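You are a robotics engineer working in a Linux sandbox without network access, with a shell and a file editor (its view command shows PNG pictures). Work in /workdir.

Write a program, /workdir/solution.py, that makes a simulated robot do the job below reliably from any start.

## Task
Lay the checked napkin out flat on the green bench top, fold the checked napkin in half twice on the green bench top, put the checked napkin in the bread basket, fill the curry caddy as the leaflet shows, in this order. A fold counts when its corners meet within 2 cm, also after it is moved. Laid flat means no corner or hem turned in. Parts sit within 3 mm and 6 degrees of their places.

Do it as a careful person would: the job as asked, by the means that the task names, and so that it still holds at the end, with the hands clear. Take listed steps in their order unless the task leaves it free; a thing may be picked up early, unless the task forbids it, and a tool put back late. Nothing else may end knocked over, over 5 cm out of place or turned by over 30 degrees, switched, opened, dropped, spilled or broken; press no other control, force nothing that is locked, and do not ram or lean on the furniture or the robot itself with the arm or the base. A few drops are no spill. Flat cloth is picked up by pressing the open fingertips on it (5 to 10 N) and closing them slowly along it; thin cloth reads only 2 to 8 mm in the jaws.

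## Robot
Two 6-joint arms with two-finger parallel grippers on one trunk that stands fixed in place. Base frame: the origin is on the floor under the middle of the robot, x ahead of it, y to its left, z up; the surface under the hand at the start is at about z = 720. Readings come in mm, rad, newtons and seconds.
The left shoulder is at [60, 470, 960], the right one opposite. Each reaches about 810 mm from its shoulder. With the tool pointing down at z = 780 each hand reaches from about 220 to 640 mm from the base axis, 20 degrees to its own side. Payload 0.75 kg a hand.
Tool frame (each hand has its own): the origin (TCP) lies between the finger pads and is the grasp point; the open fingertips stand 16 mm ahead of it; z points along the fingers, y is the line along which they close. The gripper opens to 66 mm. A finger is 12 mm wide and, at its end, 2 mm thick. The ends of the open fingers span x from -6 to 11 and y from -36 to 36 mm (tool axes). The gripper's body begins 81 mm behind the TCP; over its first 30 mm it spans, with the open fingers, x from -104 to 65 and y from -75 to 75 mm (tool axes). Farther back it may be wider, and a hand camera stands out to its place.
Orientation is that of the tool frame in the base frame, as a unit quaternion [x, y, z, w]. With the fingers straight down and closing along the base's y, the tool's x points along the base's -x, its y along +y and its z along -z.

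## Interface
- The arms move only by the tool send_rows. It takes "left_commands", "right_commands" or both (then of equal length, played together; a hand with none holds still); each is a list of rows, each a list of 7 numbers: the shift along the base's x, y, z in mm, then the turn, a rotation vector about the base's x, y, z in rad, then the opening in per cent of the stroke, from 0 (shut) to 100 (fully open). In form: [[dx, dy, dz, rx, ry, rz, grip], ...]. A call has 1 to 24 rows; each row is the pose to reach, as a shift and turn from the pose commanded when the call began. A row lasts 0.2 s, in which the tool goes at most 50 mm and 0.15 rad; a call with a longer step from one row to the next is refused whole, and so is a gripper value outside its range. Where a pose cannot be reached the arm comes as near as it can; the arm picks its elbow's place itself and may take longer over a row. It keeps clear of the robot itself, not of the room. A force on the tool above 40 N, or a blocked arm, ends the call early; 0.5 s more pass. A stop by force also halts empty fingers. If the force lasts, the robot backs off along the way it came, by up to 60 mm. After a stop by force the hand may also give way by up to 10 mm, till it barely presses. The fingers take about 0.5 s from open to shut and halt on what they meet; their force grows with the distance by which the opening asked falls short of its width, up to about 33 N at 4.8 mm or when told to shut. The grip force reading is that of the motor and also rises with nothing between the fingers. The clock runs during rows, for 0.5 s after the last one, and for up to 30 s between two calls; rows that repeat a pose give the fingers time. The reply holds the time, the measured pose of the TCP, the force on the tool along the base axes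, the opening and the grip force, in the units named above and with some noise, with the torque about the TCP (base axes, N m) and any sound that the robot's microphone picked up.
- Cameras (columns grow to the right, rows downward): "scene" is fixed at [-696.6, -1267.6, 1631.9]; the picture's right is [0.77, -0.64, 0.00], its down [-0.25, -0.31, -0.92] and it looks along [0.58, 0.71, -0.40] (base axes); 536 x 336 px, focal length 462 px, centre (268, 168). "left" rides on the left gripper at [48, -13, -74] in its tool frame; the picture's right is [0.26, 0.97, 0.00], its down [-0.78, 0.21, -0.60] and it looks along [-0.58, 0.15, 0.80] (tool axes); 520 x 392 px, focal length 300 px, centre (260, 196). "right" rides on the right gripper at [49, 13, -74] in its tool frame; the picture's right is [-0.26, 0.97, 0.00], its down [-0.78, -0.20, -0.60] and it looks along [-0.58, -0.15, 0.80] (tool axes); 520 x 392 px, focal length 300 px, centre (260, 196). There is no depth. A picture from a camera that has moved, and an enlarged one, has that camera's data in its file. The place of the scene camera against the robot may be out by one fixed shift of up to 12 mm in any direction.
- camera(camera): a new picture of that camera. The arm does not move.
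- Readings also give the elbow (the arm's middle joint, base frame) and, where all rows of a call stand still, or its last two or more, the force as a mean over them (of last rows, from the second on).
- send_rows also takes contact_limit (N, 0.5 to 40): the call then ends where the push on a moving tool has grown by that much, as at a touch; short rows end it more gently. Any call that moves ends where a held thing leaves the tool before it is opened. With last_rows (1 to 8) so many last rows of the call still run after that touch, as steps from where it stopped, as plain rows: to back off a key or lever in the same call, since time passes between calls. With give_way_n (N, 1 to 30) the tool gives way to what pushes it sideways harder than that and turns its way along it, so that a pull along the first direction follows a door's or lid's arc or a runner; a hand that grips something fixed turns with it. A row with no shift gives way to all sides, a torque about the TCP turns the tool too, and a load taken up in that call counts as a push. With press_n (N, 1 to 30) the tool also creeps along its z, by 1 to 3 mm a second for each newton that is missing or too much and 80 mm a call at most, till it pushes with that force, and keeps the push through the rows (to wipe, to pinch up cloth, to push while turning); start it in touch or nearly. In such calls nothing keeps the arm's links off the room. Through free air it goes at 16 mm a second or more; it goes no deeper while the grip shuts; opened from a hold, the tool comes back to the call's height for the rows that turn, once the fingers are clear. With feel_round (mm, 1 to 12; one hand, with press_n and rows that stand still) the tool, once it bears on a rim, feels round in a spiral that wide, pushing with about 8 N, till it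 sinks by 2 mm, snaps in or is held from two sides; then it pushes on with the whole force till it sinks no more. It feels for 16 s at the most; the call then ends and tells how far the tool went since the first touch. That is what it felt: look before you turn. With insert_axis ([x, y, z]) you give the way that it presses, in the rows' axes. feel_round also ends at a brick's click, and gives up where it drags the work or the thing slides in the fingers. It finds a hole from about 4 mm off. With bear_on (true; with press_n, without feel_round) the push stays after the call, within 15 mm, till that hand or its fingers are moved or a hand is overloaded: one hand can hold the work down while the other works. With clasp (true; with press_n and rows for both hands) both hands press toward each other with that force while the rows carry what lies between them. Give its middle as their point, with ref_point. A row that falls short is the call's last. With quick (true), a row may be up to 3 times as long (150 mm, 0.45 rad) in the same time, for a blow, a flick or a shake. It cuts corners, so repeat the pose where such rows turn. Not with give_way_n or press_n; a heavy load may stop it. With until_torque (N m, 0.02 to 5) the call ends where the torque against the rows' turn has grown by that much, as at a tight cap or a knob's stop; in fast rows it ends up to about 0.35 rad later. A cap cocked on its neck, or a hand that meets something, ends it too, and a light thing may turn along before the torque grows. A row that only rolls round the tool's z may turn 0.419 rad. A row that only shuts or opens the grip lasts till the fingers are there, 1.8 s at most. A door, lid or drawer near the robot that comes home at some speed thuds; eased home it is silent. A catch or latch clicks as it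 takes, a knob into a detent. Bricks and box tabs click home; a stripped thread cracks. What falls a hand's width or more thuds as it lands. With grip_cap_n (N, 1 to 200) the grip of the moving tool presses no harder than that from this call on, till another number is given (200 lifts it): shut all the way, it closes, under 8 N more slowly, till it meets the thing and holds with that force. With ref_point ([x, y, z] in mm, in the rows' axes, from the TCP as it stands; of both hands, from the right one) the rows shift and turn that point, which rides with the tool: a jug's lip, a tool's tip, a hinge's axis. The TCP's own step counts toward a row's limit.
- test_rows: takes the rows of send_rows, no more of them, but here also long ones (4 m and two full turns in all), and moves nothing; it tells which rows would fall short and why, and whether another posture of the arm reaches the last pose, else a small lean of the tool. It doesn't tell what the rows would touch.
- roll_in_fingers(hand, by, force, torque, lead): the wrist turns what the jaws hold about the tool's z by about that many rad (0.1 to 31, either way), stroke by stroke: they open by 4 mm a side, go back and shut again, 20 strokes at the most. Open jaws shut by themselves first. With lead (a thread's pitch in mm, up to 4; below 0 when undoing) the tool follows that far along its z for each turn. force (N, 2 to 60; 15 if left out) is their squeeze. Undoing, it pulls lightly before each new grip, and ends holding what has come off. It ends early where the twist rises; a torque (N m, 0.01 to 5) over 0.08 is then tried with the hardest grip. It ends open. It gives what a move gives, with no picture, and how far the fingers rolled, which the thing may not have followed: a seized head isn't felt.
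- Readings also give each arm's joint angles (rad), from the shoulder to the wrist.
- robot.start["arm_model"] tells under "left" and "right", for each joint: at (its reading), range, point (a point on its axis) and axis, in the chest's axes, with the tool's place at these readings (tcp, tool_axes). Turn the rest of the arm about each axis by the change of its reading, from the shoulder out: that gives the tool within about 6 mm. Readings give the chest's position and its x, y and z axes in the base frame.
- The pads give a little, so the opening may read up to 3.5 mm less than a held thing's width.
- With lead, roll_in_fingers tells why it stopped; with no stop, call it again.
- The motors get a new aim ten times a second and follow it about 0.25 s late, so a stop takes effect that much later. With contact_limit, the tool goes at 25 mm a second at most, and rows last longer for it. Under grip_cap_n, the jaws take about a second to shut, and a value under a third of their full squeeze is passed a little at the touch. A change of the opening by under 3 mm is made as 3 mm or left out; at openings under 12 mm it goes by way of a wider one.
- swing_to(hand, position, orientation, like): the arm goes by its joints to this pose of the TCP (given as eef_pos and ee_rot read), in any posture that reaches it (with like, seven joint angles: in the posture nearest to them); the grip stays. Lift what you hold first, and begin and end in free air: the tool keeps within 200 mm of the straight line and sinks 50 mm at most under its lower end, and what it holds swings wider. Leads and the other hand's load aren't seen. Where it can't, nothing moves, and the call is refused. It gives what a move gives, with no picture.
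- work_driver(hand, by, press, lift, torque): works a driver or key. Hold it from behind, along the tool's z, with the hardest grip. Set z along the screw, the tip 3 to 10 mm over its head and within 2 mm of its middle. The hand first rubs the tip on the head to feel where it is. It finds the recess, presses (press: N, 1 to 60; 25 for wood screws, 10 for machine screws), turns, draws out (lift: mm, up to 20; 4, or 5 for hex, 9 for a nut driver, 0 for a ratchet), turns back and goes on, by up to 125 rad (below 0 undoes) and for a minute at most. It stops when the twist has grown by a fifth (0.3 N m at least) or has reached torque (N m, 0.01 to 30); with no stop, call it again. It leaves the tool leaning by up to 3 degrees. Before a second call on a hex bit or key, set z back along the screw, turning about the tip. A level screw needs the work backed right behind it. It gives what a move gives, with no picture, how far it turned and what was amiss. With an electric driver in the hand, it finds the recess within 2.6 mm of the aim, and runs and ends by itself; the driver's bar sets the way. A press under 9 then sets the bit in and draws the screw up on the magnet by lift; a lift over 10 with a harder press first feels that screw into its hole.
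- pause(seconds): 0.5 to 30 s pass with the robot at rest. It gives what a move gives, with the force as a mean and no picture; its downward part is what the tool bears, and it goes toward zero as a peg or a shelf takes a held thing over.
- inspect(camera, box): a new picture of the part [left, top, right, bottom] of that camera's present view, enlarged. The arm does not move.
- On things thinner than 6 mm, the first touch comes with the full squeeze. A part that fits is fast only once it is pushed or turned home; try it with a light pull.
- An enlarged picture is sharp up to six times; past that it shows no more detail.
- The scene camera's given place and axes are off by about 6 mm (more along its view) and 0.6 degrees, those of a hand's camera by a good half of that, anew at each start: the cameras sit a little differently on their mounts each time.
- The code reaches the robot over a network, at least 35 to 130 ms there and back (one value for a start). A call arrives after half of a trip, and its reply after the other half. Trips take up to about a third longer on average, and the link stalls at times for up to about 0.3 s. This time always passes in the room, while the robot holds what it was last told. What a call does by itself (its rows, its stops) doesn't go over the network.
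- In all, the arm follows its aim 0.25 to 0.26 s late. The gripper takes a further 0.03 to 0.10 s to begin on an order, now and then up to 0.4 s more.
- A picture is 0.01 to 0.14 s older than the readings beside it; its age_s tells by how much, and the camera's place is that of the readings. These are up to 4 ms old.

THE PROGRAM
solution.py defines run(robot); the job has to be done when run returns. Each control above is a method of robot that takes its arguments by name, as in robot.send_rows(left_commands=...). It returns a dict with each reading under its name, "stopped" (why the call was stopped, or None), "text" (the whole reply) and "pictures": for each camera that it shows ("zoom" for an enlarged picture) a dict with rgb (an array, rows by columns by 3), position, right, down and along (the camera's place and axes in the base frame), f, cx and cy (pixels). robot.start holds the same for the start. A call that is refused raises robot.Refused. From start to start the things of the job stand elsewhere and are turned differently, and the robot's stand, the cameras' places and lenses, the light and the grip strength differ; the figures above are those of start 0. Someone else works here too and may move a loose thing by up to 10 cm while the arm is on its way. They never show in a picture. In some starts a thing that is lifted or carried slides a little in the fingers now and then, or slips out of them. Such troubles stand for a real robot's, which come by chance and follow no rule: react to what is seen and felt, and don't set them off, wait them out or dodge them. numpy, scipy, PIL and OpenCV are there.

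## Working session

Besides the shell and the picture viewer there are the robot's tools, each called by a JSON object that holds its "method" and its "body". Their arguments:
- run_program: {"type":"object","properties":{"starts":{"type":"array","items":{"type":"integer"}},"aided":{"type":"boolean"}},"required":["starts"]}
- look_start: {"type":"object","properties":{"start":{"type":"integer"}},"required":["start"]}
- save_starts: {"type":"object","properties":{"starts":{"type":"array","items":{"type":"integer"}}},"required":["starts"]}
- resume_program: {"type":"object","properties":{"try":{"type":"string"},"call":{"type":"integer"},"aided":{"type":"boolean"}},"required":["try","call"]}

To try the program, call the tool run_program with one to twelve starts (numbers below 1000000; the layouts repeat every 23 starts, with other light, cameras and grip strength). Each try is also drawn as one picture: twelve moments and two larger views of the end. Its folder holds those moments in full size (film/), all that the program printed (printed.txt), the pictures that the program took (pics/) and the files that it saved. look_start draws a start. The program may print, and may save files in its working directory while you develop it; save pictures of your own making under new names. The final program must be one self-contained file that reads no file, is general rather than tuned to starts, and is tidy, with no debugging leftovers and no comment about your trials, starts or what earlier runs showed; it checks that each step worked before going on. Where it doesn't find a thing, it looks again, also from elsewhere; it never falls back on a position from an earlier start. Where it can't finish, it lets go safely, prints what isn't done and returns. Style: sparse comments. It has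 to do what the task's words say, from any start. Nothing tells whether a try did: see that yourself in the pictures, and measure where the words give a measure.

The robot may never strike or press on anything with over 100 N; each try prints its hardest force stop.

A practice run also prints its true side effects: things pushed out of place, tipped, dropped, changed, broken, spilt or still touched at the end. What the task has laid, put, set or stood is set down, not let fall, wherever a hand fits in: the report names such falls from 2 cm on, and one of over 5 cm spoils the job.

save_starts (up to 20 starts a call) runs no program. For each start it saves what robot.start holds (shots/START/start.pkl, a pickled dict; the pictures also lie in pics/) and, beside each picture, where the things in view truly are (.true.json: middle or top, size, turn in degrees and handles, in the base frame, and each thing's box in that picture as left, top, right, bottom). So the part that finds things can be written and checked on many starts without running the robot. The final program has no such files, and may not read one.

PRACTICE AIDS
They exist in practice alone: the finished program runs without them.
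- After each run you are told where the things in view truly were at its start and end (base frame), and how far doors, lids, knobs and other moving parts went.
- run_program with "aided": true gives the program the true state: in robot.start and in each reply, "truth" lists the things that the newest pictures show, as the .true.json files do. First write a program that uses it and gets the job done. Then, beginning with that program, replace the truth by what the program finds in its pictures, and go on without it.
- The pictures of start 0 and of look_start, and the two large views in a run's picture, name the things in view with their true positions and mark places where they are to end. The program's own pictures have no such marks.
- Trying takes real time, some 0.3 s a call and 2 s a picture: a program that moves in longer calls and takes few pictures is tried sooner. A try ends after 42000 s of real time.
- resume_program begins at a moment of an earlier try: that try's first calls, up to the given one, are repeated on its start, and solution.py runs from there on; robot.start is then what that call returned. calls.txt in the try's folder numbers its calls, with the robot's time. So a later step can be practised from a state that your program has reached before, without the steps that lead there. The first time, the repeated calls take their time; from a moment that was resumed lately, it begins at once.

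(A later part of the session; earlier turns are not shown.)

```bash
cd /workdir && cat src/a_geom.py src/c_rig.py
```

```text
"""Lays out and folds the napkin, puts it in the basket, then fills the curry caddy."""
import itertools
import math

import cv2
import numpy as np
from scipy import ndimage
from scipy.optimize import least_squares
from scipy.spatial.transform import Rotation

HANDS = ("left", "right")
SIDE = {"left": -1.0, "right": 1.0}
BENCH = 720.0
TIP = 16.0
UP = np.array([0.0, 0.0, 1.0])


class Failed(Exception):
    pass


# ---------------------------------------------------------------- geometry

def vec(*a):
    return np.array(a, float)


def norm(v):
    return float(np.linalg.norm(v))


def unit(v):
    return np.asarray(v, float) / (norm(v) + 1e-12)


def heading(a):
    return vec(math.cos(a), math.sin(a))


def angle(v):
    return math.atan2(v[1], v[0])


def wrap(a, period=2 * math.pi):
    return (a + period / 2) % period - period / 2


def perp(v):
    return vec(-v[1], v[0])


def above(xy, height=0.0):
    return vec(xy[0], xy[1], BENCH + height)


def rot(v):
    return cv2.Rodrigues(np.asarray(v, float))[0]


def rotvec(m):
    return Rotation.from_matrix(m).as_rotvec()


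def rz(a):
    c, s = math.cos(a), math.sin(a)
    return np.array([[c, -s, 0], [s, c, 0], [0, 0, 1.0]])


def ry(a):
    c, s = math.cos(a), math.sin(a)
    return np.array([[c, 0, s], [0, 1.0, 0], [-s, 0, c]])


def tool(yaw, lean=0.0, toward=None):
    """Fingers down, closing across `yaw`, their tips swung by `lean` toward `toward`."""
    toward = yaw if toward is None else toward
    return rz(toward) @ ry(-lean) @ rz(yaw - toward) @ ry(math.pi)


# ---------------------------------------------------------------- arm model

LOW = vec(-3.054, -1.815, 0.035, -3.054, -1.833, -3.054)
HIGH = vec(3.054, 1.222, 3.107, 3.054, 2.199, 3.054)
UPPER, BEND, FORE, HAND = 305.9, 0.1963, 300.0, 200.0


def shoulder(h):
    return vec(60, -470 * SIDE[h], 960)


def bearing(h, p):
    return angle(np.asarray(p)[:2] - shoulder(h)[:2])


def chain(h, q):
    """Elbow, wrist, TCP, forearm frame, wrist frame and tool frame at joint angles q."""
    s = SIDE[h]
    base = rz(s * q[0])
    fore = base @ ry(q[1] + q[2])
    rolled = fore @ rz(s * q[3])
    r = rolled @ ry(q[4]) @ rz(s * q[5])
    elbow = shoulder(h) + UPPER * (base @ ry(q[1] + BEND))[:, 2]
    wrist = elbow + FORE * fore[:, 2]
    return elbow, wrist, wrist + HAND * r[:, 2], fore, rolled, r


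def ik(h, p, r):
    s = SIDE[h]
    w = p - HAND * r[:, 2] - shoulder(h)
    c = (w @ w - UPPER ** 2 - FORE ** 2) / (2 * UPPER * FORE)
    e = math.acos(max(-1.0, min(1.0, c)))
    up = math.atan2(math.hypot(w[0], w[1]), w[2]) - math.atan2(FORE * math.sin(e), UPPER + FORE * math.cos(e))
    m = (rz(angle(w)) @ ry(up + e)).T @ r
    return vec(s * angle(w), up - BEND, e + BEND, s * math.atan2(m[1, 2], m[0, 2]),
               math.acos(max(-1.0, min(1.0, m[2, 2]))), s * math.atan2(m[2, 1], -m[2, 0]))


def reachable(h, p, r, spare=0.0):
    """Whether the pose is within the joints' ranges, with neither elbow nor wrist stretched straight."""
    q = ik(h, p, r)
    inside = (q > LOW + 0.08).all() and (q < HIGH - 0.08).all() and abs(q[5]) < 2.95 - 2 * spare
    return bool(inside and q[2] > 0.55 and q[4] > 0.3 + spare)


def weight_torques(h, q):
    elbow, wrist, _, fore, rolled, r = chain(h, q)
    s = shoulder(h)
    hand = wrist + 85 * r[:, 2]
    lever = [(0, UP), (0.8 * (elbow - s) / 2 + 0.7 * ((elbow + wrist) / 2 - s) + 0.9 * (hand - s), fore[:, 1]),
             (0.7 * (wrist - elbow) / 2 + 0.9 * (hand - elbow), fore[:, 1]),
             (0.9 * (hand - wrist), SIDE[h] * fore[:, 2]), (0.9 * (hand - wrist), rolled[:, 1])]
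    return vec(0, *[(a[0] * x[1] - a[1] * x[0]) * -0.00981 for a, x in lever[1:]], 0)


# ---------------------------------------------------------------- moving the hands

STROKE = 66.0
DOWN = {"insert_axis": [0, 0, -1]}
STAND_FRONT, STAND_TOP = 172.0, 885.0
HOME = {"left": (vec(340, 380, 900), tool(-0.4), STROKE), "right": (vec(340, -360, 900), tool(0.4), STROKE)}
# how far each joint trails its aim through friction
TRAIL = np.radians([0.33, 0.38, 0.25, 0.3, 0.2, 0.2])


class Rig:
    """Moves the fingertips to true poses. A pose is (tip, rotation); openings are in mm."""

    def __init__(self, robot):
        self.robot = robot
        self.read = robot.start
        self.arms = {h: Arm(h) for h in HANDS}
        self.grip = {h: self.opening(h) for h in HANDS}
        self.way = {h: np.zeros(6) for h in HANDS}
        self.tint = {h: None for h in HANDS}

    def joints(self, h):
        r = Rotation.from_quat(self.read[h + "_ee_rot"]).as_matrix()
        return ik(h, np.asarray(self.read[h + "_eef_pos"], float), r)

    def pose(self, h):
        p, r = self.arms[h].true(self.joints(h))
        return p + TIP * r[:, 2], r

    def opening(self, h):
        return self.read[h + "_opening"]

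    def look(self, h, box=None):
        reply = self.robot.camera(camera=h) if box is None else self.robot.inspect(camera=h, box=box)
        view = View(self.arms[h], next(iter(reply["pictures"].values())), self.tint[h])
        if box is None:
            self.tint[h] = view.tint
        return view

    def send(self, rows, **options):
        self.read = self.robot.send_rows(**{h + "_commands": r for h, r in rows.items()}, **options)
        for h, r in rows.items():
            self.grip[h] = r[-1][6] * STROKE / 100
        return not self.read["stopped"] and "out of reach" not in self.read["text"]

    def set_grip(self, openings, rows=1, **options):
        """Opens or shuts the hands in place, evenly over so many rows."""
        return self.send({h: [[0.0] * 6 + [float(g)] for g in np.linspace(self.grip[h], to, rows + 1)[1:] * 100 / STROKE]
                          for h, to in openings.items()}, **options)

    def follow(self, paths, **options):
        """Plays a list of (tip, rotation, opening) for each hand, one a row."""
        pace = 3.0 if options.get("quick") else 1.0
        while any(paths.values()):
            # a call's rows are turns from its first pose, so they must stay under half a turn
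            count = min(next((i for i, p in enumerate(path[:24]) if norm(rotvec(p[1] @ path[0][1].T)) > 2.4), 24)
                        for path in paths.values())
            rows = {}
            for h, path in paths.items():
                q = self.joints(h)
                start = chain(h, q + TRAIL * self.way[h])
                rows[h] = []
                last = np.zeros(6)
                for tip, r, opening in path[:count]:
                    to = self.arms[h].reading_for(tip, r)
                    self.way[h] = np.clip(self.way[h] + (to - q) / 0.001, -1, 1)
                    q = to
                    aim = chain(h, q + TRAIL * self.way[h])
                    step = np.r_[aim[2] - start[2], rotvec(aim[5] @ start[5].T)] - last
                    last = last + step / max(1.0, norm(step[:3]) / 49.5 / pace, norm(step[3:]) / 0.148 / pace)
                    rows[h].append([*map(float, last), float(np.clip(opening * 100 / STROKE, 0, 100))])
            if not self.send(rows, **options):
                return False
            paths = {h: path[count:] for h, path in paths.items()}
        return True

    def swing(self, goals, quick=True):
        """Takes the hands through free air by their joints, easing in and out."""
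        ends = {h: (joints_at(h, *self.pose(h)), joints_at(h, *g[:2])) for h, g in goals.items()}
        share = np.linspace(0, 1, 9)
        speed = 0.0
        for h, (a, b) in ends.items():
            poses = [chain(h, a + (b - a) * t) for t in share]
            speed = max(speed, *[8 * max(norm(p[2] - q[2]) / 44, norm(rotvec(p[5] @ q[5].T)) / 0.13)
                                 for p, q in zip(poses, poses[1:])])
        steps = np.r_[0.5, np.ones(int(speed / (2.4 if quick else 1.0))), 0.5, 0.15]
        share = np.cumsum(steps) / steps.sum()
        paths = {h: [(*pose_at(h, a + (b - a) * t), (*goals[h], self.grip[h])[2]) for t in share]
                 for h, (a, b) in ends.items()}
        return self.follow(paths, quick=True)

    def move(self, goals, step=44.0, turn=0.13, **options):
        """Takes each hand through its list of poses; a third item is the opening to reach."""
        paths = {h: [] for h in goals}
        at = {h: (*self.pose(h), self.grip[h]) for h in goals}
        for leg in zip(*goals.values()):
            to = {h: (*g, at[h][2])[:3] for h, g in zip(goals, leg)}
            spin = {h: rotvec(to[h][1] @ at[h][1].T) for h in goals}
            count = math.ceil(max(max((norm(to[h][0] - at[h][0] - TIP * (to[h][1] - at[h][1])[:, 2])) / step,
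                                      norm(spin[h]) / turn, 0.1) for h in goals))
            for h in goals:
                (p0, r0, g0), (p1, _, g1) = at[h], to[h]
                paths[h] += [(p0 + (p1 - p0) * t, rot(spin[h] * t) @ r0, g0 + (g1 - g0) * t)
                             for t in np.arange(1, count + 1) / count]
            at = to
        return self.follow(paths, **options)

    def go(self, h, *poses, **options):
        return self.move({h: poses}, **options)

    def settle(self, h, tip, r, within):
        """Goes to a pose and corrects what the soft joints leave over."""
        for _ in range(3):
            if not self.go(h, (tip, r)):
                return False
            if norm(self.pose(h)[0] - tip) < within:
                break
        return True

    def glide(self, h, tip, r, heights):
        """Comes down to a pose at a slant, in ever shorter steps, so that no joint has to turn back."""
        slant = rz(bearing(h, tip)) @ vec(-0.35, 0.3, 1)
        for height in heights:
            self.go(h, (tip + height * slant, r))

    def touch(self, hands, force, rows=6):
        """Lowers the fingertips till they press with that force."""
        self.set_grip({h: self.grip[h] for h in hands}, rows, press_n=force, **DOWN)

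    def home(self, hands=HANDS):
        self.rise(HANDS, 125)
        away = {h: HOME[h] for h in hands if norm(self.pose(h)[0] - HOME[h][0]) > 30}
        if away:
            self.swing(away)

    def rise(self, hands, height):
        poses = {h: self.pose(h) for h in hands}
        low = {h: [(above(p, height), r)] for h, (p, r) in poses.items() if p[2] < BENCH + height - 25}
        if low:
            self.move(low)


# balls that cover a hand: place from the fingertips in tool axes, and radius
BALLS = np.array([[x, y, -120, 30] for x in (-76, -20, 37) for y in (-47, 0, 47)]
                 + [[3, y, z, 22] for y in (-18, 18) for z in (-30, -70)] + [[0, 0, -170, 55], [0, 0, -220, 55]], float)


def joints_at(h, tip, r):
    return ik(h, tip - TIP * r[:, 2], r)


def pose_at(h, q):
    c = chain(h, q)
    return c[2] + TIP * c[5][:, 2], c[5]


def hand_balls(h, tip, r):
    elbow, wrist = chain(h, joints_at(h, tip, r))[:2]
    forearm = [[*(wrist + (elbow - wrist) * t), 45] for t in (0.25, 0.5, 0.75, 1)]
    return np.vstack([np.c_[tip + BALLS[:, :3] @ r.T, BALLS[:, 3]], forearm])


def hands_apart(left, right):
    a, b = hand_balls("left", *left[:2]), hand_balls("right", *right[:2])
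    return float((np.linalg.norm(a[:, None, :3] - b[:, :3], axis=2) - a[:, 3:] - b[:, 3]).min())


def can_reach(h, tip, r, spare=0.0):
    """Whether the joints allow the pose and the hand stays off the robot's own stand."""
    balls = tip + BALLS[:, :3] @ r.T
    off_stand = np.maximum(balls[:, 0] - STAND_FRONT, balls[:, 2] - STAND_TOP) > BALLS[:, 3]
    return bool(off_stand.all()) and reachable(h, tip - TIP * r[:, 2], r, spare)


def viewpoint(h, xy, height, yaws=None):
    """A pose from which the camera sees xy between the fingers, as nearly from above as it can."""
    shift, turn = nominal_mount(h)
    ray = turn @ unit(vec(0.07 * SIDE[h], 0, 1))
    toward = bearing(h, xy)
    for back in np.arange(0, 1.3, 0.08):
        eye = above(xy - heading(toward) * back * height, height)
        for yaw in toward - SIDE[h] * vec(0.6, 1.2, 1.8) if yaws is None else yaws:
            axis = np.cross(tool(yaw) @ ray, unit(above(xy) - eye))
            r = rot(unit(axis) * math.asin(norm(axis))) @ tool(yaw)
            tip = eye - r @ shift + TIP * r[:, 2]
            if can_reach(h, tip, r):
                return tip, r, STROKE
    raise Failed("a place on the bench is out of the cameras' reach")
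```

```bash
cd /workdir && cat src/d_bench.py src/e_cloth.py src/g_basket.py src/z_main.py
```

```text
# ---------------------------------------------------------------- the bench and what stands on it

CELL = 4.0
MAP = np.dstack(np.meshgrid(np.arange(120, 820, CELL), np.arange(-640, 820, CELL), indexing="ij"))
LOOSE = [(kind, colour) for kind in ("pot", "lid") for colour in COLOURS]
CADDY_HALF = (110.0, 38.0)
NAPKIN = 330.0


def disc(cells):
    return cv2.getStructuringElement(cv2.MORPH_ELLIPSE, (cells, cells))


def opened(mask, cells):
    return cv2.morphologyEx(mask.astype(np.uint8), cv2.MORPH_OPEN, disc(cells)) > 0


def largest(mask, weight=None):
    count, label = cv2.connectedComponents(mask.astype(np.uint8), connectivity=4)
    size = np.bincount(label.ravel(), (mask if weight is None else mask & weight).ravel(), count)
    return (label == size.argmax()) & mask


def filled_hull(mask):
    out = np.zeros(mask.shape, np.uint8)
    if mask.any():
        cv2.fillConvexPoly(out, cv2.convexHull(np.argwhere(mask)[:, ::-1].astype(np.int32)), 1)
    return out > 0


def distance_to(mask):
    return CELL * (ndimage.distance_transform_edt(~mask) - ndimage.distance_transform_edt(mask))


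def on_map(field, xy):
    return sample(field, (np.asarray(xy)[..., 1::-1] - MAP[0, 0, ::-1]) / CELL, 999.0)


class Bench:
    """The bench top as a map, with the places of the things on it."""

    def __init__(self, views, parts, basket):
        self.parts, self.basket = parts, basket
        free = np.zeros(MAP.shape[:2], bool)
        for v in views:
            uv = v.pixels(MAP)
            seen = (sample(v.free, uv) > 0.99) & (np.linalg.norm(MAP - v.p[:2], axis=2) < 1.3 * (v.p[2] - BENCH))
            free |= seen & (sample(v.mask("bench"), uv) > 0.9)
        top = filled_hull(largest(opened(free, 5)))
        self.front = float(np.median(MAP[top.argmax(0), 0, 0][top.any(0)])) + 8
        self.to_wall = distance_to(~top[len(top) // 2][None].repeat(len(top), 0))
        known = self.to_parts(MAP) < 12
        known |= self.to_caddy(MAP) < 12
        known |= box_distance(MAP, basket, BASKET / 2) < 15
        holes = opened(top & ~free & ~known, 7)
        # the leaflet is the large thing at the back
        back = largest(holes, MAP[..., 0] > 700)
        self.to_leaflet = distance_to(filled_hull(back & (MAP[..., 0] > 560)))
        self.work = self.work_place()
        self.cloth = None

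    def note(self, view):
        """Takes over the places of the pots and lids in a picture, and tells which they are."""
        found = {}
        for key, (xy, *_) in find_parts(view).items():
            raised = view.onto(view.pixels(xy, ROUND[key[0]][1]), SEATED[key[0]])
            if key in LOOSE and on_map(self.to_leaflet, xy) > 0:
                found[key] = raised if self.to_caddy(raised) < -8 else xy
        self.parts.update(found)
        return found

    def note_caddy(self, view):
        """Follows the caddy, with what stands in it, to where the picture shows its board."""
        last = self.caddy()
        wood = opened(sample(view.mask("wood"), view.pixels(MAP, 12)) > 0.5, 2) & (self.to_leaflet > 5)
        board = largest(cv2.dilate(wood.astype(np.uint8), disc(5)) > 0, wood & (self.to_caddy(MAP) < 110)) & wood
        if board.sum() < 150:
            return False
        centre, size, turn = cv2.minAreaRect(MAP[board].astype(np.float32))
        if abs(max(size) - 2 * CADDY_HALF[0]) > 20 or abs(min(size) - 2 * CADDY_HALF[1]) > 15:
            return False
        turn = wrap(math.radians(turn + 90 * (size[1] > size[0])) - last[2], math.pi)
        self.parts.update({k: centre + rz(turn)[:2, :2] @ (xy - last[:2])
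                           for k, xy in self.parts.items() if self.to_caddy(xy) < 0})
        return True

    def caddy(self):
        rings = np.array([self.parts["ring", c] for c in COLOURS])
        return np.r_[rings.mean(0), angle(rings[2] - rings[0])]

    def to_caddy(self, xy):
        return box_distance(xy, self.caddy(), CADDY_HALF)

    def to_parts(self, xy, but=None):
        others = [self.parts[k] for k in LOOSE if k in self.parts and k != but] + [vec(9999, 0)]
        return np.linalg.norm(np.asarray(xy)[..., None, :] - np.array(others), axis=-1).min(-1) - 25

    def headroom(self, h, tip, r):
        """How far the hand and forearm stay from the walls and the leaflet, which slopes back."""
        balls = hand_balls(h, tip, r)
        height = balls[:, 2] - BENCH - balls[:, 3] / 2
        leaflet = on_map(self.to_leaflet, balls[:, :2] - np.outer(np.minimum(0.33 * height, 80), (1, 0)))
        return float((np.minimum(np.maximum(leaflet, height - 260), on_map(self.to_wall, balls)) - balls[:, 3]).min())

    def work_place(self):
        """Where the open napkin has most room, near the middle between the arms."""
        rim = np.array([p for u in np.linspace(-1, 1, 17) for p in ((u, 1), (1, u))]) * NAPKIN / 2
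        places = [vec(x, y) for x in np.arange(395, 460, 5.0) for y in np.arange(-60, 70, 5.0)]
        return max(places, key=lambda c: min(self.to_caddy(c + rim).min(), 40)
                   + min(on_map(self.to_leaflet, c + rim).min(), 18)
                   + 3 * min(c[0] - NAPKIN / 2 - self.front, 4) - 0.1 * abs(c[1] - 20) - 0.1 * c[0])


# ---------------------------------------------------------------- seeing the napkin

FINE = 2.0
GRID = np.dstack(np.meshgrid(np.arange(120, 740, FINE), np.arange(-500, 440, FINE), indexing="ij"))
CHECK = 35.0
PINCH = 60.0
HEM_INSET = 41.0


def on_grid(field, xy, outside=0.0):
    return sample(field, (np.asarray(xy)[..., ::-1] - GRID[0, 0, ::-1]) / FINE, outside)


class Cloth:
    """The napkin's outline and weave as seen from above; earlier views count first."""

    def __init__(self, views, bench, height=2.0):
        cover, self.dye = np.zeros((2, *GRID.shape[:2]), np.float32)
        self.unseen = np.ones(GRID.shape[:2], bool)
        for v in views:
            uv = v.pixels(GRID, height)
            new = self.unseen & (sample(v.free, uv) > 0.99)
            cover[new] = sample(v.mask("napkin"), uv)[new]
            self.dye[new] = 1 - np.exp(-sample(v.a, uv)[new])
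            self.unseen &= ~new
        mask = (cover > 0.5) & (on_map(bench.to_leaflet, GRID) > 6) & (bench.to_caddy(GRID) > 4)
        for key in set(LOOSE) & set(bench.parts):
            for xy in (bench.parts[key], views[0].onto(views[0].pixels(bench.parts[key], ROUND[key[0]][1]), height)):
                mask &= np.linalg.norm(GRID - xy, axis=2) > 27
        mask = cv2.morphologyEx(mask.astype(np.uint8), cv2.MORPH_CLOSE, disc(3))
        self.mask = ndimage.binary_fill_holes(largest(opened(mask, 3), self.dye > 0.55))
        self.points = GRID[self.mask]
        self.area = len(self.points) * FINE ** 2 / NAPKIN ** 2
        self.found = self.area > 0.06
        if not self.found:
            return
        self.middle = self.points.mean(0)
        self.depth = FINE * (ndimage.distance_transform_edt(self.mask) - ndimage.distance_transform_edt(~self.mask))
        line = max(cv2.findContours(self.mask.astype(np.uint8), cv2.RETR_EXTERNAL, cv2.CHAIN_APPROX_NONE)[0], key=len)
        self.outline = GRID[line[:, 0, 1], line[:, 0, 0]]
        hidden = on_grid(cv2.dilate(self.unseen.astype(np.uint8), disc(5)), self.outline) > 0
        self.hidden = self.outline[hidden].mean(0) if hidden.sum() > 3 else None

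    def distance(self, xy):
        return -on_grid(self.depth, xy, -999.0)

    def hem_likeness(self, edge, inward):
        """How much the weave inside each edge point looks like flat cloth that ends in a hem there."""
        deep, along = [g.ravel() for g in np.meshgrid(np.arange(3, 72, 3.0), np.arange(-18, 19, 3.0))]
        across = inward[:, ::-1] * vec(-1, 1)
        xy = edge[:, None] + deep[:, None] * inward[:, None] + along[:, None] * across[:, None]
        dye = on_grid(self.dye, xy)
        dye -= dye.mean(1, keepdims=True)
        rows, columns = [dye @ np.exp(2j * math.pi * u / CHECK) / len(u) for u in (deep, along)]
        flat = np.clip(4 * abs(rows) * abs(columns) / (dye.var(1) + 1e-6) / 0.8, 0, 1)
        # a hem runs along the middle of a stripe
        return flat, flat * np.cos(np.angle(rows)) ** 4

    def holds(self):
        """Places to pinch just inside the outline: edge point, inward direction, flatness and hem likeness."""
        line = ndimage.gaussian_filter1d(self.outline, 1.0, axis=0, mode="wrap")
        along = np.roll(line, -7, 0) - np.roll(line, 7, 0)
        inward = along[:, ::-1] * vec(-1, 1) / (np.linalg.norm(along, axis=1, keepdims=True) + 1e-9)
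        inward *= np.sign((self.distance(line - 5 * inward) - self.distance(line + 5 * inward)).sum())
        edge, inward = (line - inward * FINE / 2)[::2], inward[::2]
        tips = [edge + inward * (HEM_INSET + k * PINCH / 2) for k in (-1, 0, 1)]
        fits = (self.distance(tips[0]) < -7) & (self.distance(tips[1]) < -14) & (self.distance(tips[2]) < -12)
        edge, inward = edge[fits], inward[fits]
        return (edge, inward, *self.hem_likeness(edge, inward))

    def box(self):
        """Corners of the smallest rectangle round the napkin."""
        (x, y), (a, b), turn = cv2.minAreaRect(self.outline.astype(np.float32))
        return cv2.boxPoints(((x, y), (a + FINE, b + FINE), turn)).astype(float)

    def sides(self):
        box = self.box()
        return sorted([box[1] - box[0], box[2] - box[1]], key=norm)

    def turn(self):
        return angle(self.sides()[1])

    def is_flat(self):
        return bool(self.area > 0.92 and norm(self.sides()[0]) > NAPKIN - 16 and (self.distance(self.box()) < 15).all())

    def is_folded(self, length):
        """Whether the layers lie on each other as a rectangle that long and half a napkin wide."""
        wide, long = map(norm, self.sides())
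        return bool(NAPKIN / 2 - 22 < wide < NAPKIN / 2 + 10 and length - 22 < long < length + 14
                    and (self.distance(self.box()) < 20).all())

    def corners(self):
        """The outline's farthest point toward each corner of its box."""
        box = self.box()
        outward = [unit(unit(box[i] - box[i - 1]) + unit(box[i] - box[i - 3])) for i in range(4)]
        return np.array([self.outline[np.argmax(self.outline @ d)] + d * FINE for d in outward])


# ---------------------------------------------------------------- the basket

BASKET_WALL = 108.0


class Basket:
    """Slides the basket with the right hand, to make room for the napkin and back again."""

    def __init__(self, rig, bench):
        self.rig, self.bench = rig, bench
        self.moved = np.zeros(3)

    def find(self):
        rig, last = self.rig, self.bench.basket
        rig.rise(HANDS, 125)
        edges = []
        for shift in ((0, 0), (0, -110), (0, 110), (100, 0), (-100, 0)):
            rig.swing({"right": viewpoint("right", last[:2] + shift, 430)})
            view = rig.look("right")
            edges.append((view, basket_edge(view)))
            pose = fit_basket(edges)
            if pose is not None:
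                self.bench.basket = np.r_[pose[:2], last[2] + wrap(pose[2] - last[2], math.pi / 2)]
                return self.bench.basket
        raise Failed("the basket was not found")

    def wall_grip(self, start, goal, cloth):
        """A function from the basket's pose to the hand's, for the handiest place on its wall."""
        def grip(side, along, flip, lean):
            def pose(at, height):
                out = heading(at[2] + side)
                xy = at[:2] + out * BASKET_WALL + perp(out) * along
                return above(xy, height), tool(at[2] + side + flip, lean)
            return pose

        options = []
        for side, along, flip, lean in itertools.product(
                np.arange(4) * math.pi / 2, (0, -45, 45), (math.pi / 2, -math.pi / 2), (0, 0.25, -0.25)):
            pose = grip(side, along, flip, lean)
            ends = [pose(at, z) for at in (start, goal) for z in (12, 100)]
            turn = max(abs(joints_at("right", *p)[5]) for p in ends)
            if turn < 2.2 and all(can_reach("right", *p) and self.bench.headroom("right", *p) > 10 for p in ends):
                room = min(float(cloth.distance(ends[0][0][:2])), 45)
                options.append((room - 0.15 * abs(along) - 30 * abs(lean) - 3 * turn, len(options), pose))
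        if not options:
            raise Failed("the basket is out of reach")
        return max(options)[2]

    def slide(self, goal, cloth):
        rig = self.rig
        for _ in range(4):
            start = self.find()
            if norm((goal - start)[:2]) < 15 and abs(goal[2] - start[2]) < 0.14:
                return
            pose = self.wall_grip(start, goal, cloth)
            rig.swing({"right": (*pose(start, 100), 50)})
            rig.go("right", pose(start, 48))
            if rig.go("right", pose(start, 25), pose(start, 13), step=12):
                rig.set_grip({"right": 0}, grip_cap_n=15)
                if rig.opening("right") > 2:
                    rig.go("right", *[pose(start + (goal - start) * t, 15) for t in (0.25, 0.5, 0.75, 1, 1)], step=20)
                    self.moved += goal - start
                rig.set_grip({"right": 30})
        raise Failed("the basket could not be slid to its place")

    def make_room(self, work, cloth):
        start = self.bench.basket
        edge = work[1] - NAPKIN / 2
        if start[1] + BASKET / 2 * (abs(math.cos(start[2])) + abs(math.sin(start[2]))) - 8 > edge - 35:
            self.place = self.find()
            x, y, yaw = self.place
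            self.slide(vec(x, min(y, edge - 50 - BASKET / 2), yaw - wrap(yaw, math.pi / 2)), cloth)

    def put_back(self, cloth):
        if self.moved.any():
            self.slide(self.place, cloth)
            self.moved[:] = 0


# ---------------------------------------------------------------- the job

# fingertips and attitude of each hand for the first look round
SURVEY = ((((300, 450, 1085), 0, -0.35), ((300, -220, 1085), 0.5, -0.15)),
          (((400, 480, 1005), 0.9, -0.3), ((335, 25, 1065), 1.2, 0.45)),
          (((300, 330, 1045), -0.5, -0.25), ((280, -40, 965), 0.6, 0.1)),
          (((280, 440, 1135), -0.2, -0.2), ((276, -138, 1195), 1.73, 0.2, 0.06)),
          (((275, 190, 1190), -0.09, 0.31, -1.93), ((350, -300, 1085), 0.9, -0.3)),
          (((388, 75, 1230), 1.24, 0.92, -1.62), ((330, -330, 985), 0.2, -0.3)))


def survey(rig):
    """Looks over the bench with both hands and fits the arms to the pictures."""
    views = [rig.look(h) for h in HANDS]
    for shift in ((0, 0, 0), (30, 50, -40), (20, -50, -60)):
        for stop in SURVEY:
            rig.swing({h: (vec(*s[0]) + shift, tool(*s[1:]), STROKE) for h, s in zip(HANDS, stop)})
            views += [rig.look(h) for h in HANDS]
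        parts, basket = calibrate(rig.arms, views)
        if basket is not None and all(("ring", c) in parts for c in COLOURS):
            return Bench(views, parts, basket)
    raise Failed("the basket or the caddy was not found")


def run(robot):
    rig = Rig(robot)
```

```bash
cd /workdir && cat src/f_parts.py exp/trace.py exp/t4.py build.sh
```

```text
# ---------------------------------------------------------------- pots and lids

# how far the fingertips reach down past the measured circle
GRIP_DEPTH = {"pot": 23.0, "lid": -5.0}
GRIP_WIDTH = {"pot": (38.0, 53.0), "lid": (8.0, 19.0)}
# how deep each part goes into its seat
SEAT_DEPTH = {"pot": 12.0, "lid": 6.0}
KNOB_RADIUS, KNOB_HEIGHT = 8.0, 13.5
PART_LEANS = (0, 0.12, -0.12, 0.24, -0.24, 0.36, -0.36, 0.48)


class Parts:
    """Finds, lifts and sets down pots and lids with the left hand."""

    def __init__(self, rig, bench):
        self.rig, self.bench = rig, bench

    def clear(self, tip, r):
        return can_reach("left", tip, r) and self.bench.headroom("left", tip, r) > 6

    def travel(self, tip, r, opening, quick=True):
        rig = self.rig
        rig.rise(["left"], 125)
        a, b = joints_at("left", *rig.pose("left")), joints_at("left", tip, r)
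        direct = all(self.clear(*pose_at("left", a + (b - a) * t)) for t in (0.25, 0.5, 0.75))
        if not (direct and rig.swing({"left": (tip, r, opening)}, quick)):
            rig.swing({"left": (*HOME["left"][:2], opening)}, quick)
            rig.swing({"left": (tip, r, opening)}, quick)

    def attitude(self, xy, key, leans=PART_LEANS):
        """The turn of the hand with most room at xy, as (room, yaw, lean)."""
        bench, options = self.bench, []
        toward = bearing("left", xy)
        for lean in leans:
            for yaw in toward + np.arange(-2.4, 2.41, 0.2):
                r = tool(yaw, lean)
                if not (self.clear(above(xy, 12), r) and can_reach("left", above(xy, 125), r)):
                    continue
                fingers = xy + np.outer([-48, -36, 36, 48], perp(heading(yaw)))
                room = min(bench.to_parts(fingers, key).min() - 8, bench.headroom("left", above(xy, 12), r) - 4, 18)
                if bench.to_caddy(xy) > 0:
                    room = min(room, bench.to_caddy(fingers).min() - 4)
                if bench.cloth:
                    room = min(room, np.maximum(bench.cloth.distance(fingers), -10).min() + 4)
                options.append((room - 12 * abs(lean) - 2.5 * abs(yaw - toward), yaw, lean))
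            if options and max(options)[0] > 12:
                break
        return max(options, default=None)

    def in_caddy(self, key):
        return self.bench.to_caddy(self.bench.parts[key]) < 0

    def spot(self, key, near, view, on_pot=False):
        """The middle of a part's circle in space, with its distance taken from its size."""
        radius, height = ROUND[key[0]][0], near[2] - BENCH
        fit = fit_round(view, *key, near[:2], height, reach=10.0)
        if fit is not None and on_pot:
            fit = fit_edge(view, fit[0], radius, height, 6, 0.09)
        if fit is None or fit[2] < 0.4 or abs(fit[1] / radius - 1) > 0.14:
            return None
        return view.p + (above(fit[0], height) - view.p) * radius / fit[1]

    def search(self, key):
        """Looks for a part from above, first where it was last seen."""
        bench = self.bench
        last = [bench.parts[key]] if key in bench.parts else []
        for xy in last + [vec(x, y) for y in (420, 230, 540, 30) for x in (340, 520)]:
            self.travel(*viewpoint("left", xy, 400))
            if key in bench.note(self.rig.look("left")):
                return
        raise Failed("the %s %s was not found" % key[::-1])

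    def find_caddy(self):
        for shift in ((0, 0), (0, 90), (0, -90), (-90, 0)):
            self.travel(*viewpoint("left", self.bench.caddy()[:2] + shift, 430))
            if self.bench.note_caddy(self.rig.look("left")):
                return
        raise Failed("the caddy was not found")

    def holds(self, kind):
        return GRIP_WIDTH[kind][0] < self.rig.opening("left") < GRIP_WIDTH[kind][1]

    def pick(self, key, leans=PART_LEANS):
        """Takes a part up. Returns the hand's lean and where the part's circle lies from the fingertips."""
        rig, kind, lost = self.rig, key[0], key not in self.bench.parts
        for _ in range(7):
            if lost:
                self.search(key)
            raised = self.in_caddy(key)
            at = above(self.bench.parts[key], SEATED[kind] + 3 if raised else ROUND[kind][1])
            best = self.attitude(at[:2], key, leans) or self.attitude(at[:2], key)
            if best is None:
                raise Failed("the %s %s is out of reach" % key[::-1])
            r = tool(*best[1:])
            self.travel(at - (135 + BENCH - at[2]) * r[:, 2], r, STROKE)
            at = self.spot(key, at, rig.look("left"), raised and kind == "lid")
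            if at is not None:
                rig.go("left", (at - (30 if kind == "pot" else 42) * r[:, 2], r), step=35)
                at = self.spot(key, at, rig.look("left"), raised and kind == "lid")
            lost = at is None
            if lost:
                continue
            self.bench.parts[key] = at[:2]
            # the pads meet the part 8 mm behind the fingertips
            tip = at - (GRIP_DEPTH[kind] - 8) * UP + 8 * r[:, 2]
            rig.go("left", (tip - 26 * r[:, 2], r, STROKE if kind == "pot" else 36))
            if rig.settle("left", tip, r, 2.0):
                rig.set_grip({"left": 0}, grip_cap_n=30)
            tip, r = rig.pose("left")
            if self.holds(kind):
                rig.go("left", (tip + 25 * UP, r), (above(tip, 125), r), step=30)
                if self.holds(kind):
                    return best[2], (at - tip) @ r * vec(1, 0, 1)
            rig.set_grip({"left": STROKE})
        raise Failed("the %s %s could not be lifted" % key[::-1])

    def set_down(self, key, tip, r, depth=0.0):
        """Lowers the held part to its place, feels for its seat if it stays on the rim, and lets go."""
        rig, kind = self.rig, key[0]
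        rig.glide("left", tip + (depth + 4) * UP, r, (30, 15, 7, 2.5, 0) if depth else (25, 0))
        rig.touch(["left"], 3, 7 if depth else 4)
        if kind == "pot" and depth and rig.pose("left")[0][2] > tip[2] + 6:
            rig.set_grip({"left": 0}, 2, press_n=5, feel_round=4, **DOWN)
        rig.set_grip({"left": 62 if kind == "pot" else 34}, 2)
        tip, r = rig.pose("left")
        rig.go("left", (tip - 30 * r[:, 2], r), (tip - 70 * r[:, 2], r, STROKE), step=30)

    def parking(self, key, lean):
        """A free place for a part, out of the napkin's way, and the hand's turn there."""
        bench = self.bench
        places = MAP[::3, ::3].reshape(-1, 2)
        places = places[(places[:, 1] > bench.work[1] + NAPKIN / 2 + 85) & (places[:, 0] > max(bench.front + 45, 265))]
        room = np.min([bench.to_parts(places, key) - 25, bench.to_caddy(places) - 20,
                       on_map(bench.to_wall, places) - 60, on_map(bench.to_leaflet, places) - 70], 0)
        if bench.cloth:
            room = np.minimum(room, bench.cloth.distance(places) - 30)
        for i in np.argsort(0.03 * np.linalg.norm(places - bench.parts[key], axis=1) - np.minimum(room, 35))[:120]:
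            best = room[i] > 8 and self.attitude(places[i], key, (0,)) and self.attitude(places[i], key, (lean,))
            if best:
                return places[i], tool(*best[1:])
        raise Failed("there is no room to put the %s %s aside" % key[::-1])

    def park(self, key, lean, offset):
        xy, r = self.parking(key, lean)
        tip = above(xy, ROUND[key[0]][1]) - r @ offset
        self.travel(above(tip, 125), r, 0, quick=False)
        if not self.holds(key[0]):
            self.search(key)
            return False
        self.set_down(key, tip, r)
        self.bench.parts[key] = xy
        return True

    def move_aside(self, key):
        if not any(self.park(key, *self.pick(key)) for _ in range(4)):
            raise Failed("the %s %s could not be put aside" % key[::-1])

    def sighting(self, target, yaw, lean):
        """A pose from which the target shows just beyond the held part."""
        shift, turn = self.rig.arms["left"].lens()
        for more, height in itertools.product((0, 0.1, 0.2, 0.3, -0.1), (135, 160)):
            r = tool(yaw, lean + more)
            ray, to_tip = r @ turn @ vec(0, -0.56, 1), TIP * r[:, 2] - r @ shift
            tip = target + to_tip - ray * (target[2] + to_tip[2] - BENCH - height) / ray[2]
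            if self.clear(tip, r):
                return tip, r
        return None

    def aim(self, key, under, lean, offset):
        """Looks at the seat and at the part in the fingers. Returns the part's goal and the hand's turn and tip there."""
        rig = self.rig
        target = above(self.bench.parts[under], SEATED[under[0]])
        best = self.attitude(target[:2], key, (lean,))
        pose = best and self.sighting(target, *best[1:])
        if not pose:
            return None
        self.travel(*pose, 0, quick=False)
        view, (tip, r) = rig.look("left"), rig.pose("left")
        seen, target = self.spot(key, tip + r @ offset, view), self.spot(under, target, view)
        if target is None:
            return None
        offset = offset if seen is None else (seen - tip) @ r
        goal, r = target + (SEATED[key[0]] - SEATED[under[0]]) * UP, tool(*best[1:])
        return goal, r, goal - r @ offset

    def sits(self, key, goal):
        view = self.rig.look("left")
        seen = self.spot(key, goal, view, key[0] == "lid")
        if seen is None:
            self.search(key)
            return False
        self.bench.parts[key] = seen[:2]
        if key[0] == "pot":
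            return norm((seen - goal)[:2]) < 3.5 and seen[2] - goal[2] < 9
        knob = fit_edge(view, seen[:2], KNOB_RADIUS, seen[2] - BENCH + KNOB_HEIGHT, 4, 0.09)[0]
        return norm((seen - goal)[:2]) < 4 and seen[2] - goal[2] < 4 and norm(knob - seen[:2]) < 1.6

    def seat(self, key):
        """Puts a pot in its ring or a lid on its pot. One that does not sit is first stood on the bench again."""
        under = ("ring" if key[0] == "pot" else "pot", key[1])
        for _ in range(7):
            leans = [a for a in PART_LEANS if self.attitude(self.bench.parts[under], key, (a,))]
            held = self.pick(key, leans)
            plan = None if self.in_caddy(key) else self.aim(key, under, *held)
            if not self.holds(key[0]):
                self.search(key)
            elif plan is None:
                self.park(key, *held)
                self.find_caddy()
            else:
                self.set_down(key, plan[2], plan[1], SEAT_DEPTH[key[0]])
                self.bench.parts[key] = plan[0][:2]
                if self.sits(key, plan[0]):
                    return
        raise Failed("the %s %s does not sit in its place" % key[::-1])

    def fill_caddy(self):
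        for key in LOOSE:
            self.seat(key)

import sys, os, pickle, time
START = int(os.getcwd().split('start')[-1].split('_')[0]) if 'start' in os.getcwd() else -1
class Tee:
    def __init__(s): s.f=open('log.txt','w')
    def write(s,x): s.f.write(x); s.f.flush()
    def flush(s): pass
np.set_printoptions(precision=1,suppress=True,linewidth=250)
STACK=[]
class Spy:
    def __init__(s,robot): s.r=robot; s.start=robot.start; s.Refused=robot.Refused; s.log=[]; s.n=0; s.tag=''; s.truth=robot.start.get('truth'); s.t=robot.start.get('time_s',0); s.T={}; s.fmax=0; s.times=[]; s.t0=time.time()
    def __getattr__(s,name):
        def call(**k):
            if s.t>G.get('limit',1e9): G['limit']=1e9; raise TimeUp
            t0=time.time(); r=getattr(s.r,name)(**k); s.n+=1
            s.times.append((s.n,name,'.'.join(STACK[-2:]),r.get('time_s',s.t)-s.t,time.time()-t0)); s.t=r.get('time_s',s.t)
            if r.get('truth'): s.truth=r['truth']; s.T.update({t['name']:t for t in s.truth})
            for p in (r.get('pictures') or {}).values():
                p=dict(p); rgb=p.pop('rgb'); p['jpg']=cv2.imencode('.png',np.asarray(rgb,np.uint8))[1]
                p.update(cam=k.get('camera'),truth=r.get('truth'),tag=s.tag or '.'.join(STACK[-2:]),n=s.n,t=s.t); s.log.append(p)
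            if name=='send_rows':
                extra=[l[:260] for l in r['text'].split('\n') if l and not l.startswith(('time_s','left_','right_','chest','left joints','right joints','stops so far','head pan'))]
                if extra: print('   ! call',s.n,'t=%.1f'%s.t,'.'.join(STACK[-2:]),extra)
            return r
        return call
G={}
def brief(x):
    if isinstance(x,Cloth): return 'Cloth(%.2f)'%x.area
    if isinstance(x,dict): return '{'+' '.join(f'{brief(k)}:{brief(v)}' for k,v in x.items())+'}'
    if isinstance(x,(tuple,list)): return '('+' '.join(map(brief,x))+')'
    if isinstance(x,(float,np.floating)): return '%.2f'%x
    if isinstance(x,np.ndarray): return str(x) if x.size<5 else 'M'
    return str(x) if isinstance(x,(str,int,bool,np.bool_,type(None))) else '_'
def traced(cls,name,after=None,quiet=False):
    f=getattr(cls,name)
    def w(self,*a,**k):
        spy=G['spy']; STACK.append(name); n0=spy.n; r='EXC'
        try: r=f(self,*a,**k); return r
        finally:
            if not quiet: print(' '*len(STACK)+f'{name} #{n0}-{spy.n} t={spy.t:.0f}',brief(a)[:150],'->',brief(r)[:200])
            if after: after(self,a,r)
            STACK.pop()
    setattr(cls,name,w)
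def napkin_truth(tag=''):
    for t in G['spy'].truth or []:
        if 'own_corners' in t:
            C=np.array(t['own_corners'],float); d=lambda i,j:int(norm(C[i]-C[j]))
            print('NAP',tag,'#%d'%G['spy'].n,(C-vec(0,0,720)).astype(int).tolist(),t['lies_open'],'top',t['top_z']-720,'sides',[d(i,i-3) for i in range(4)],'diag',d(0,2),d(1,3))
def scene(tag,c=None,r=260):
    spy=G['spy']; old,spy.tag=spy.tag,tag
    if 'scene' not in G: G['scene']=spy.start.get('pictures',{}).get('scene') or spy.camera(camera='scene')['pictures']['scene']
    p=G['scene']; X=(vec(400,30,860) if c is None else c)-p['position']; z=X@p['along']; u=p['cx']+p['f']*(X@p['right'])/z; v=p['cy']+p['f']*(X@p['down'])/z; k=p['f']*r/z
    spy.inspect(camera='scene',box=[int(x) for x in (max(0,u-k*1.33),max(0,v-k),min(536,u+k*1.33),min(336,v+k))]); spy.tag=old; napkin_truth(tag)
def snap(tag,hands=HANDS):
    spy=G['spy']; old,spy.tag=spy.tag,tag
    for h in hands: spy.camera(camera=h)
    spy.tag=old
def show(tag,hands=HANDS):
    g=G['rig']; print('   ',tag,*[f"{h[0]} {g.pose(h)[0]-vec(0,0,720)} F{np.array(g.read.get(h+'_mean force',g.read[h+'_force']))} o{g.opening(h)}" for h in hands])
def part_truth(key):
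    for n,t in G['spy'].T.items():
        w=n.split()
        if (w[-1],w[0])==tuple(key): return np.r_[t['centre'][:2],t['centre'][2]-720]
def save_state():
    g=G['rig']; pickle.dump(dict(x={h:g.arms[h].x for h in HANDS},bench=dict(G['bench'].__dict__,cloth=None) if 'bench' in G else None,extra=G.get('extra')),open('state.pkl','wb'))
def load_state(rig,path):
    S=pickle.load(open(path,'rb')); b=Bench.__new__(Bench); b.__dict__=S['bench']
    for h in HANDS: rig.arms[h].x=S['x'][h]
    G['bench']=b; G['extra']=S.get('extra'); return b
def run(robot):
    sys.stdout=Tee(); G['spy']=Spy(robot); G['rig']=rig=Rig(G['spy'])
    try: body(rig)
    except Exception:
        import traceback; traceback.print_exc(file=sys.stdout); print('EXCEPTION',file=sys.stderr)
    save_state(); pickle.dump(G['spy'].log,open('log.pkl','wb')); pickle.dump(G['spy'].times,open('times.pkl','wb')); print('END t=%.0f real %.0f'%(G['spy'].t,time.time()-G['spy'].t0))
traced(Parts,'spot',lambda s,a,r:None if r is None or isinstance(r,str) or part_truth(a[0]) is None else print('      vs truth',r-vec(0,0,720)-part_truth(a[0])))
for n in ('search','pick','move_aside','seat','aim','sits','park','find_caddy','set_down'): traced(Parts,n)
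for n in ('find','slide'): traced(Basket,n)
traced(Napkin,'look',lambda s,a,r:(napkin_truth('look'),None if isinstance(r,str) else print('     seen',r.corners().round().astype(int).tolist(),'box',np.linalg.norm(r.sides(),axis=1),'gaps',r.distance(r.box()))))
for n in ('pull','make_room','hem_spots','spread','first_fold','second_fold','stow','drop','lay_folded'): traced(Napkin,n)
traced(Napkin,'pinch',lambda s,a,r:(show('up',a[0]),snap('up',a[0]),napkin_truth('up')))
traced(Hold,'stretch',lambda s,a,r:(print('     gap %.0f'%s.gap),scene('hang')))
traced(Rig,'touch',lambda s,a,r:show('touch',a[0]),quiet=True)
class TimeUp(Exception): pass
def caddy_truth():
    for n,t in G['spy'].T.items():
        if n.endswith('caddy'): return {c:np.array(t['centre'][:2])+(k-1)*72*heading(math.radians(t['yaw'])) for k,c in enumerate(COLOURS)}
traced(Napkin,'widen'); traced(Napkin,'lobe_spots')
_lay=Napkin.lay_folded
def lay(self,hold,*a):
    scene('hang2'); _lay(self,hold,*a)
Napkin.lay_folded=lay
_move=Rig.move
def move(self,goals,*a,**k):
    if STACK[-1:]==['pinch'] and 'fold' in ''.join(STACK) and len(next(iter(goals.values())))==3: snap('near',list(goals))
    return _move(self,goals,*a,**k)
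Rig.move=move
_shake=Napkin.shake
def shake(self,hold,hang):
    if START%2 and G['area']>.6: _shake(self,hold,hang); scene('shaken')
Napkin.shake=shake
_so=Napkin.smooth_out
def so(self,hands,*a):
    snap('low',hands); _so(self,hands,*a); show('drawn',hands)
Napkin.smooth_out=so
def true_open():
    return [t['lies_open'] for t in G['spy'].truth if 'own_corners' in t][0]
def body(rig):
    G['bench']=bench=survey(rig); print('survey t=%.0f'%G['spy'].t,len(bench.parts),bench.front,bench.work,bench.basket); save_state()
    parts=Parts(rig,bench); basket=Basket(rig,bench); nap=Napkin(rig,bench,parts,basket)
    nap.widenings=1 if START%3==0 else 2
    G['limit']=380
    cloth=nap.look(); basket.make_room(nap.work,cloth); cloth=nap.make_room(cloth); save_state()
    for turn in range(12):
        if true_open()>.965 or G['spy'].t>255: break
        G['area']=cloth.area
        try: nap.unfold(cloth,turn)
        except Slipped: nap.drop()
        cloth=nap.look()
    if true_open()<.9: return
    for f in (nap.first_fold,nap.second_fold):
        f(cloth); cloth=nap.look()
    nap.stow(cloth); rig.swing({'right':viewpoint('right',bench.basket[:2],400)}); snap('end',['right']); napkin_truth('end')
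#!/bin/bash
# build.sh [exp file]: no argument = final program
cd /workdir
if [ -z "$1" ]; then cat src/[a-z]_*.py > solution.py; else cat src/[a-z]_*.py exp/trace.py exp/$1.py > solution.py; fi
python3 -m py_compile solution.py && wc -l solution.py
```

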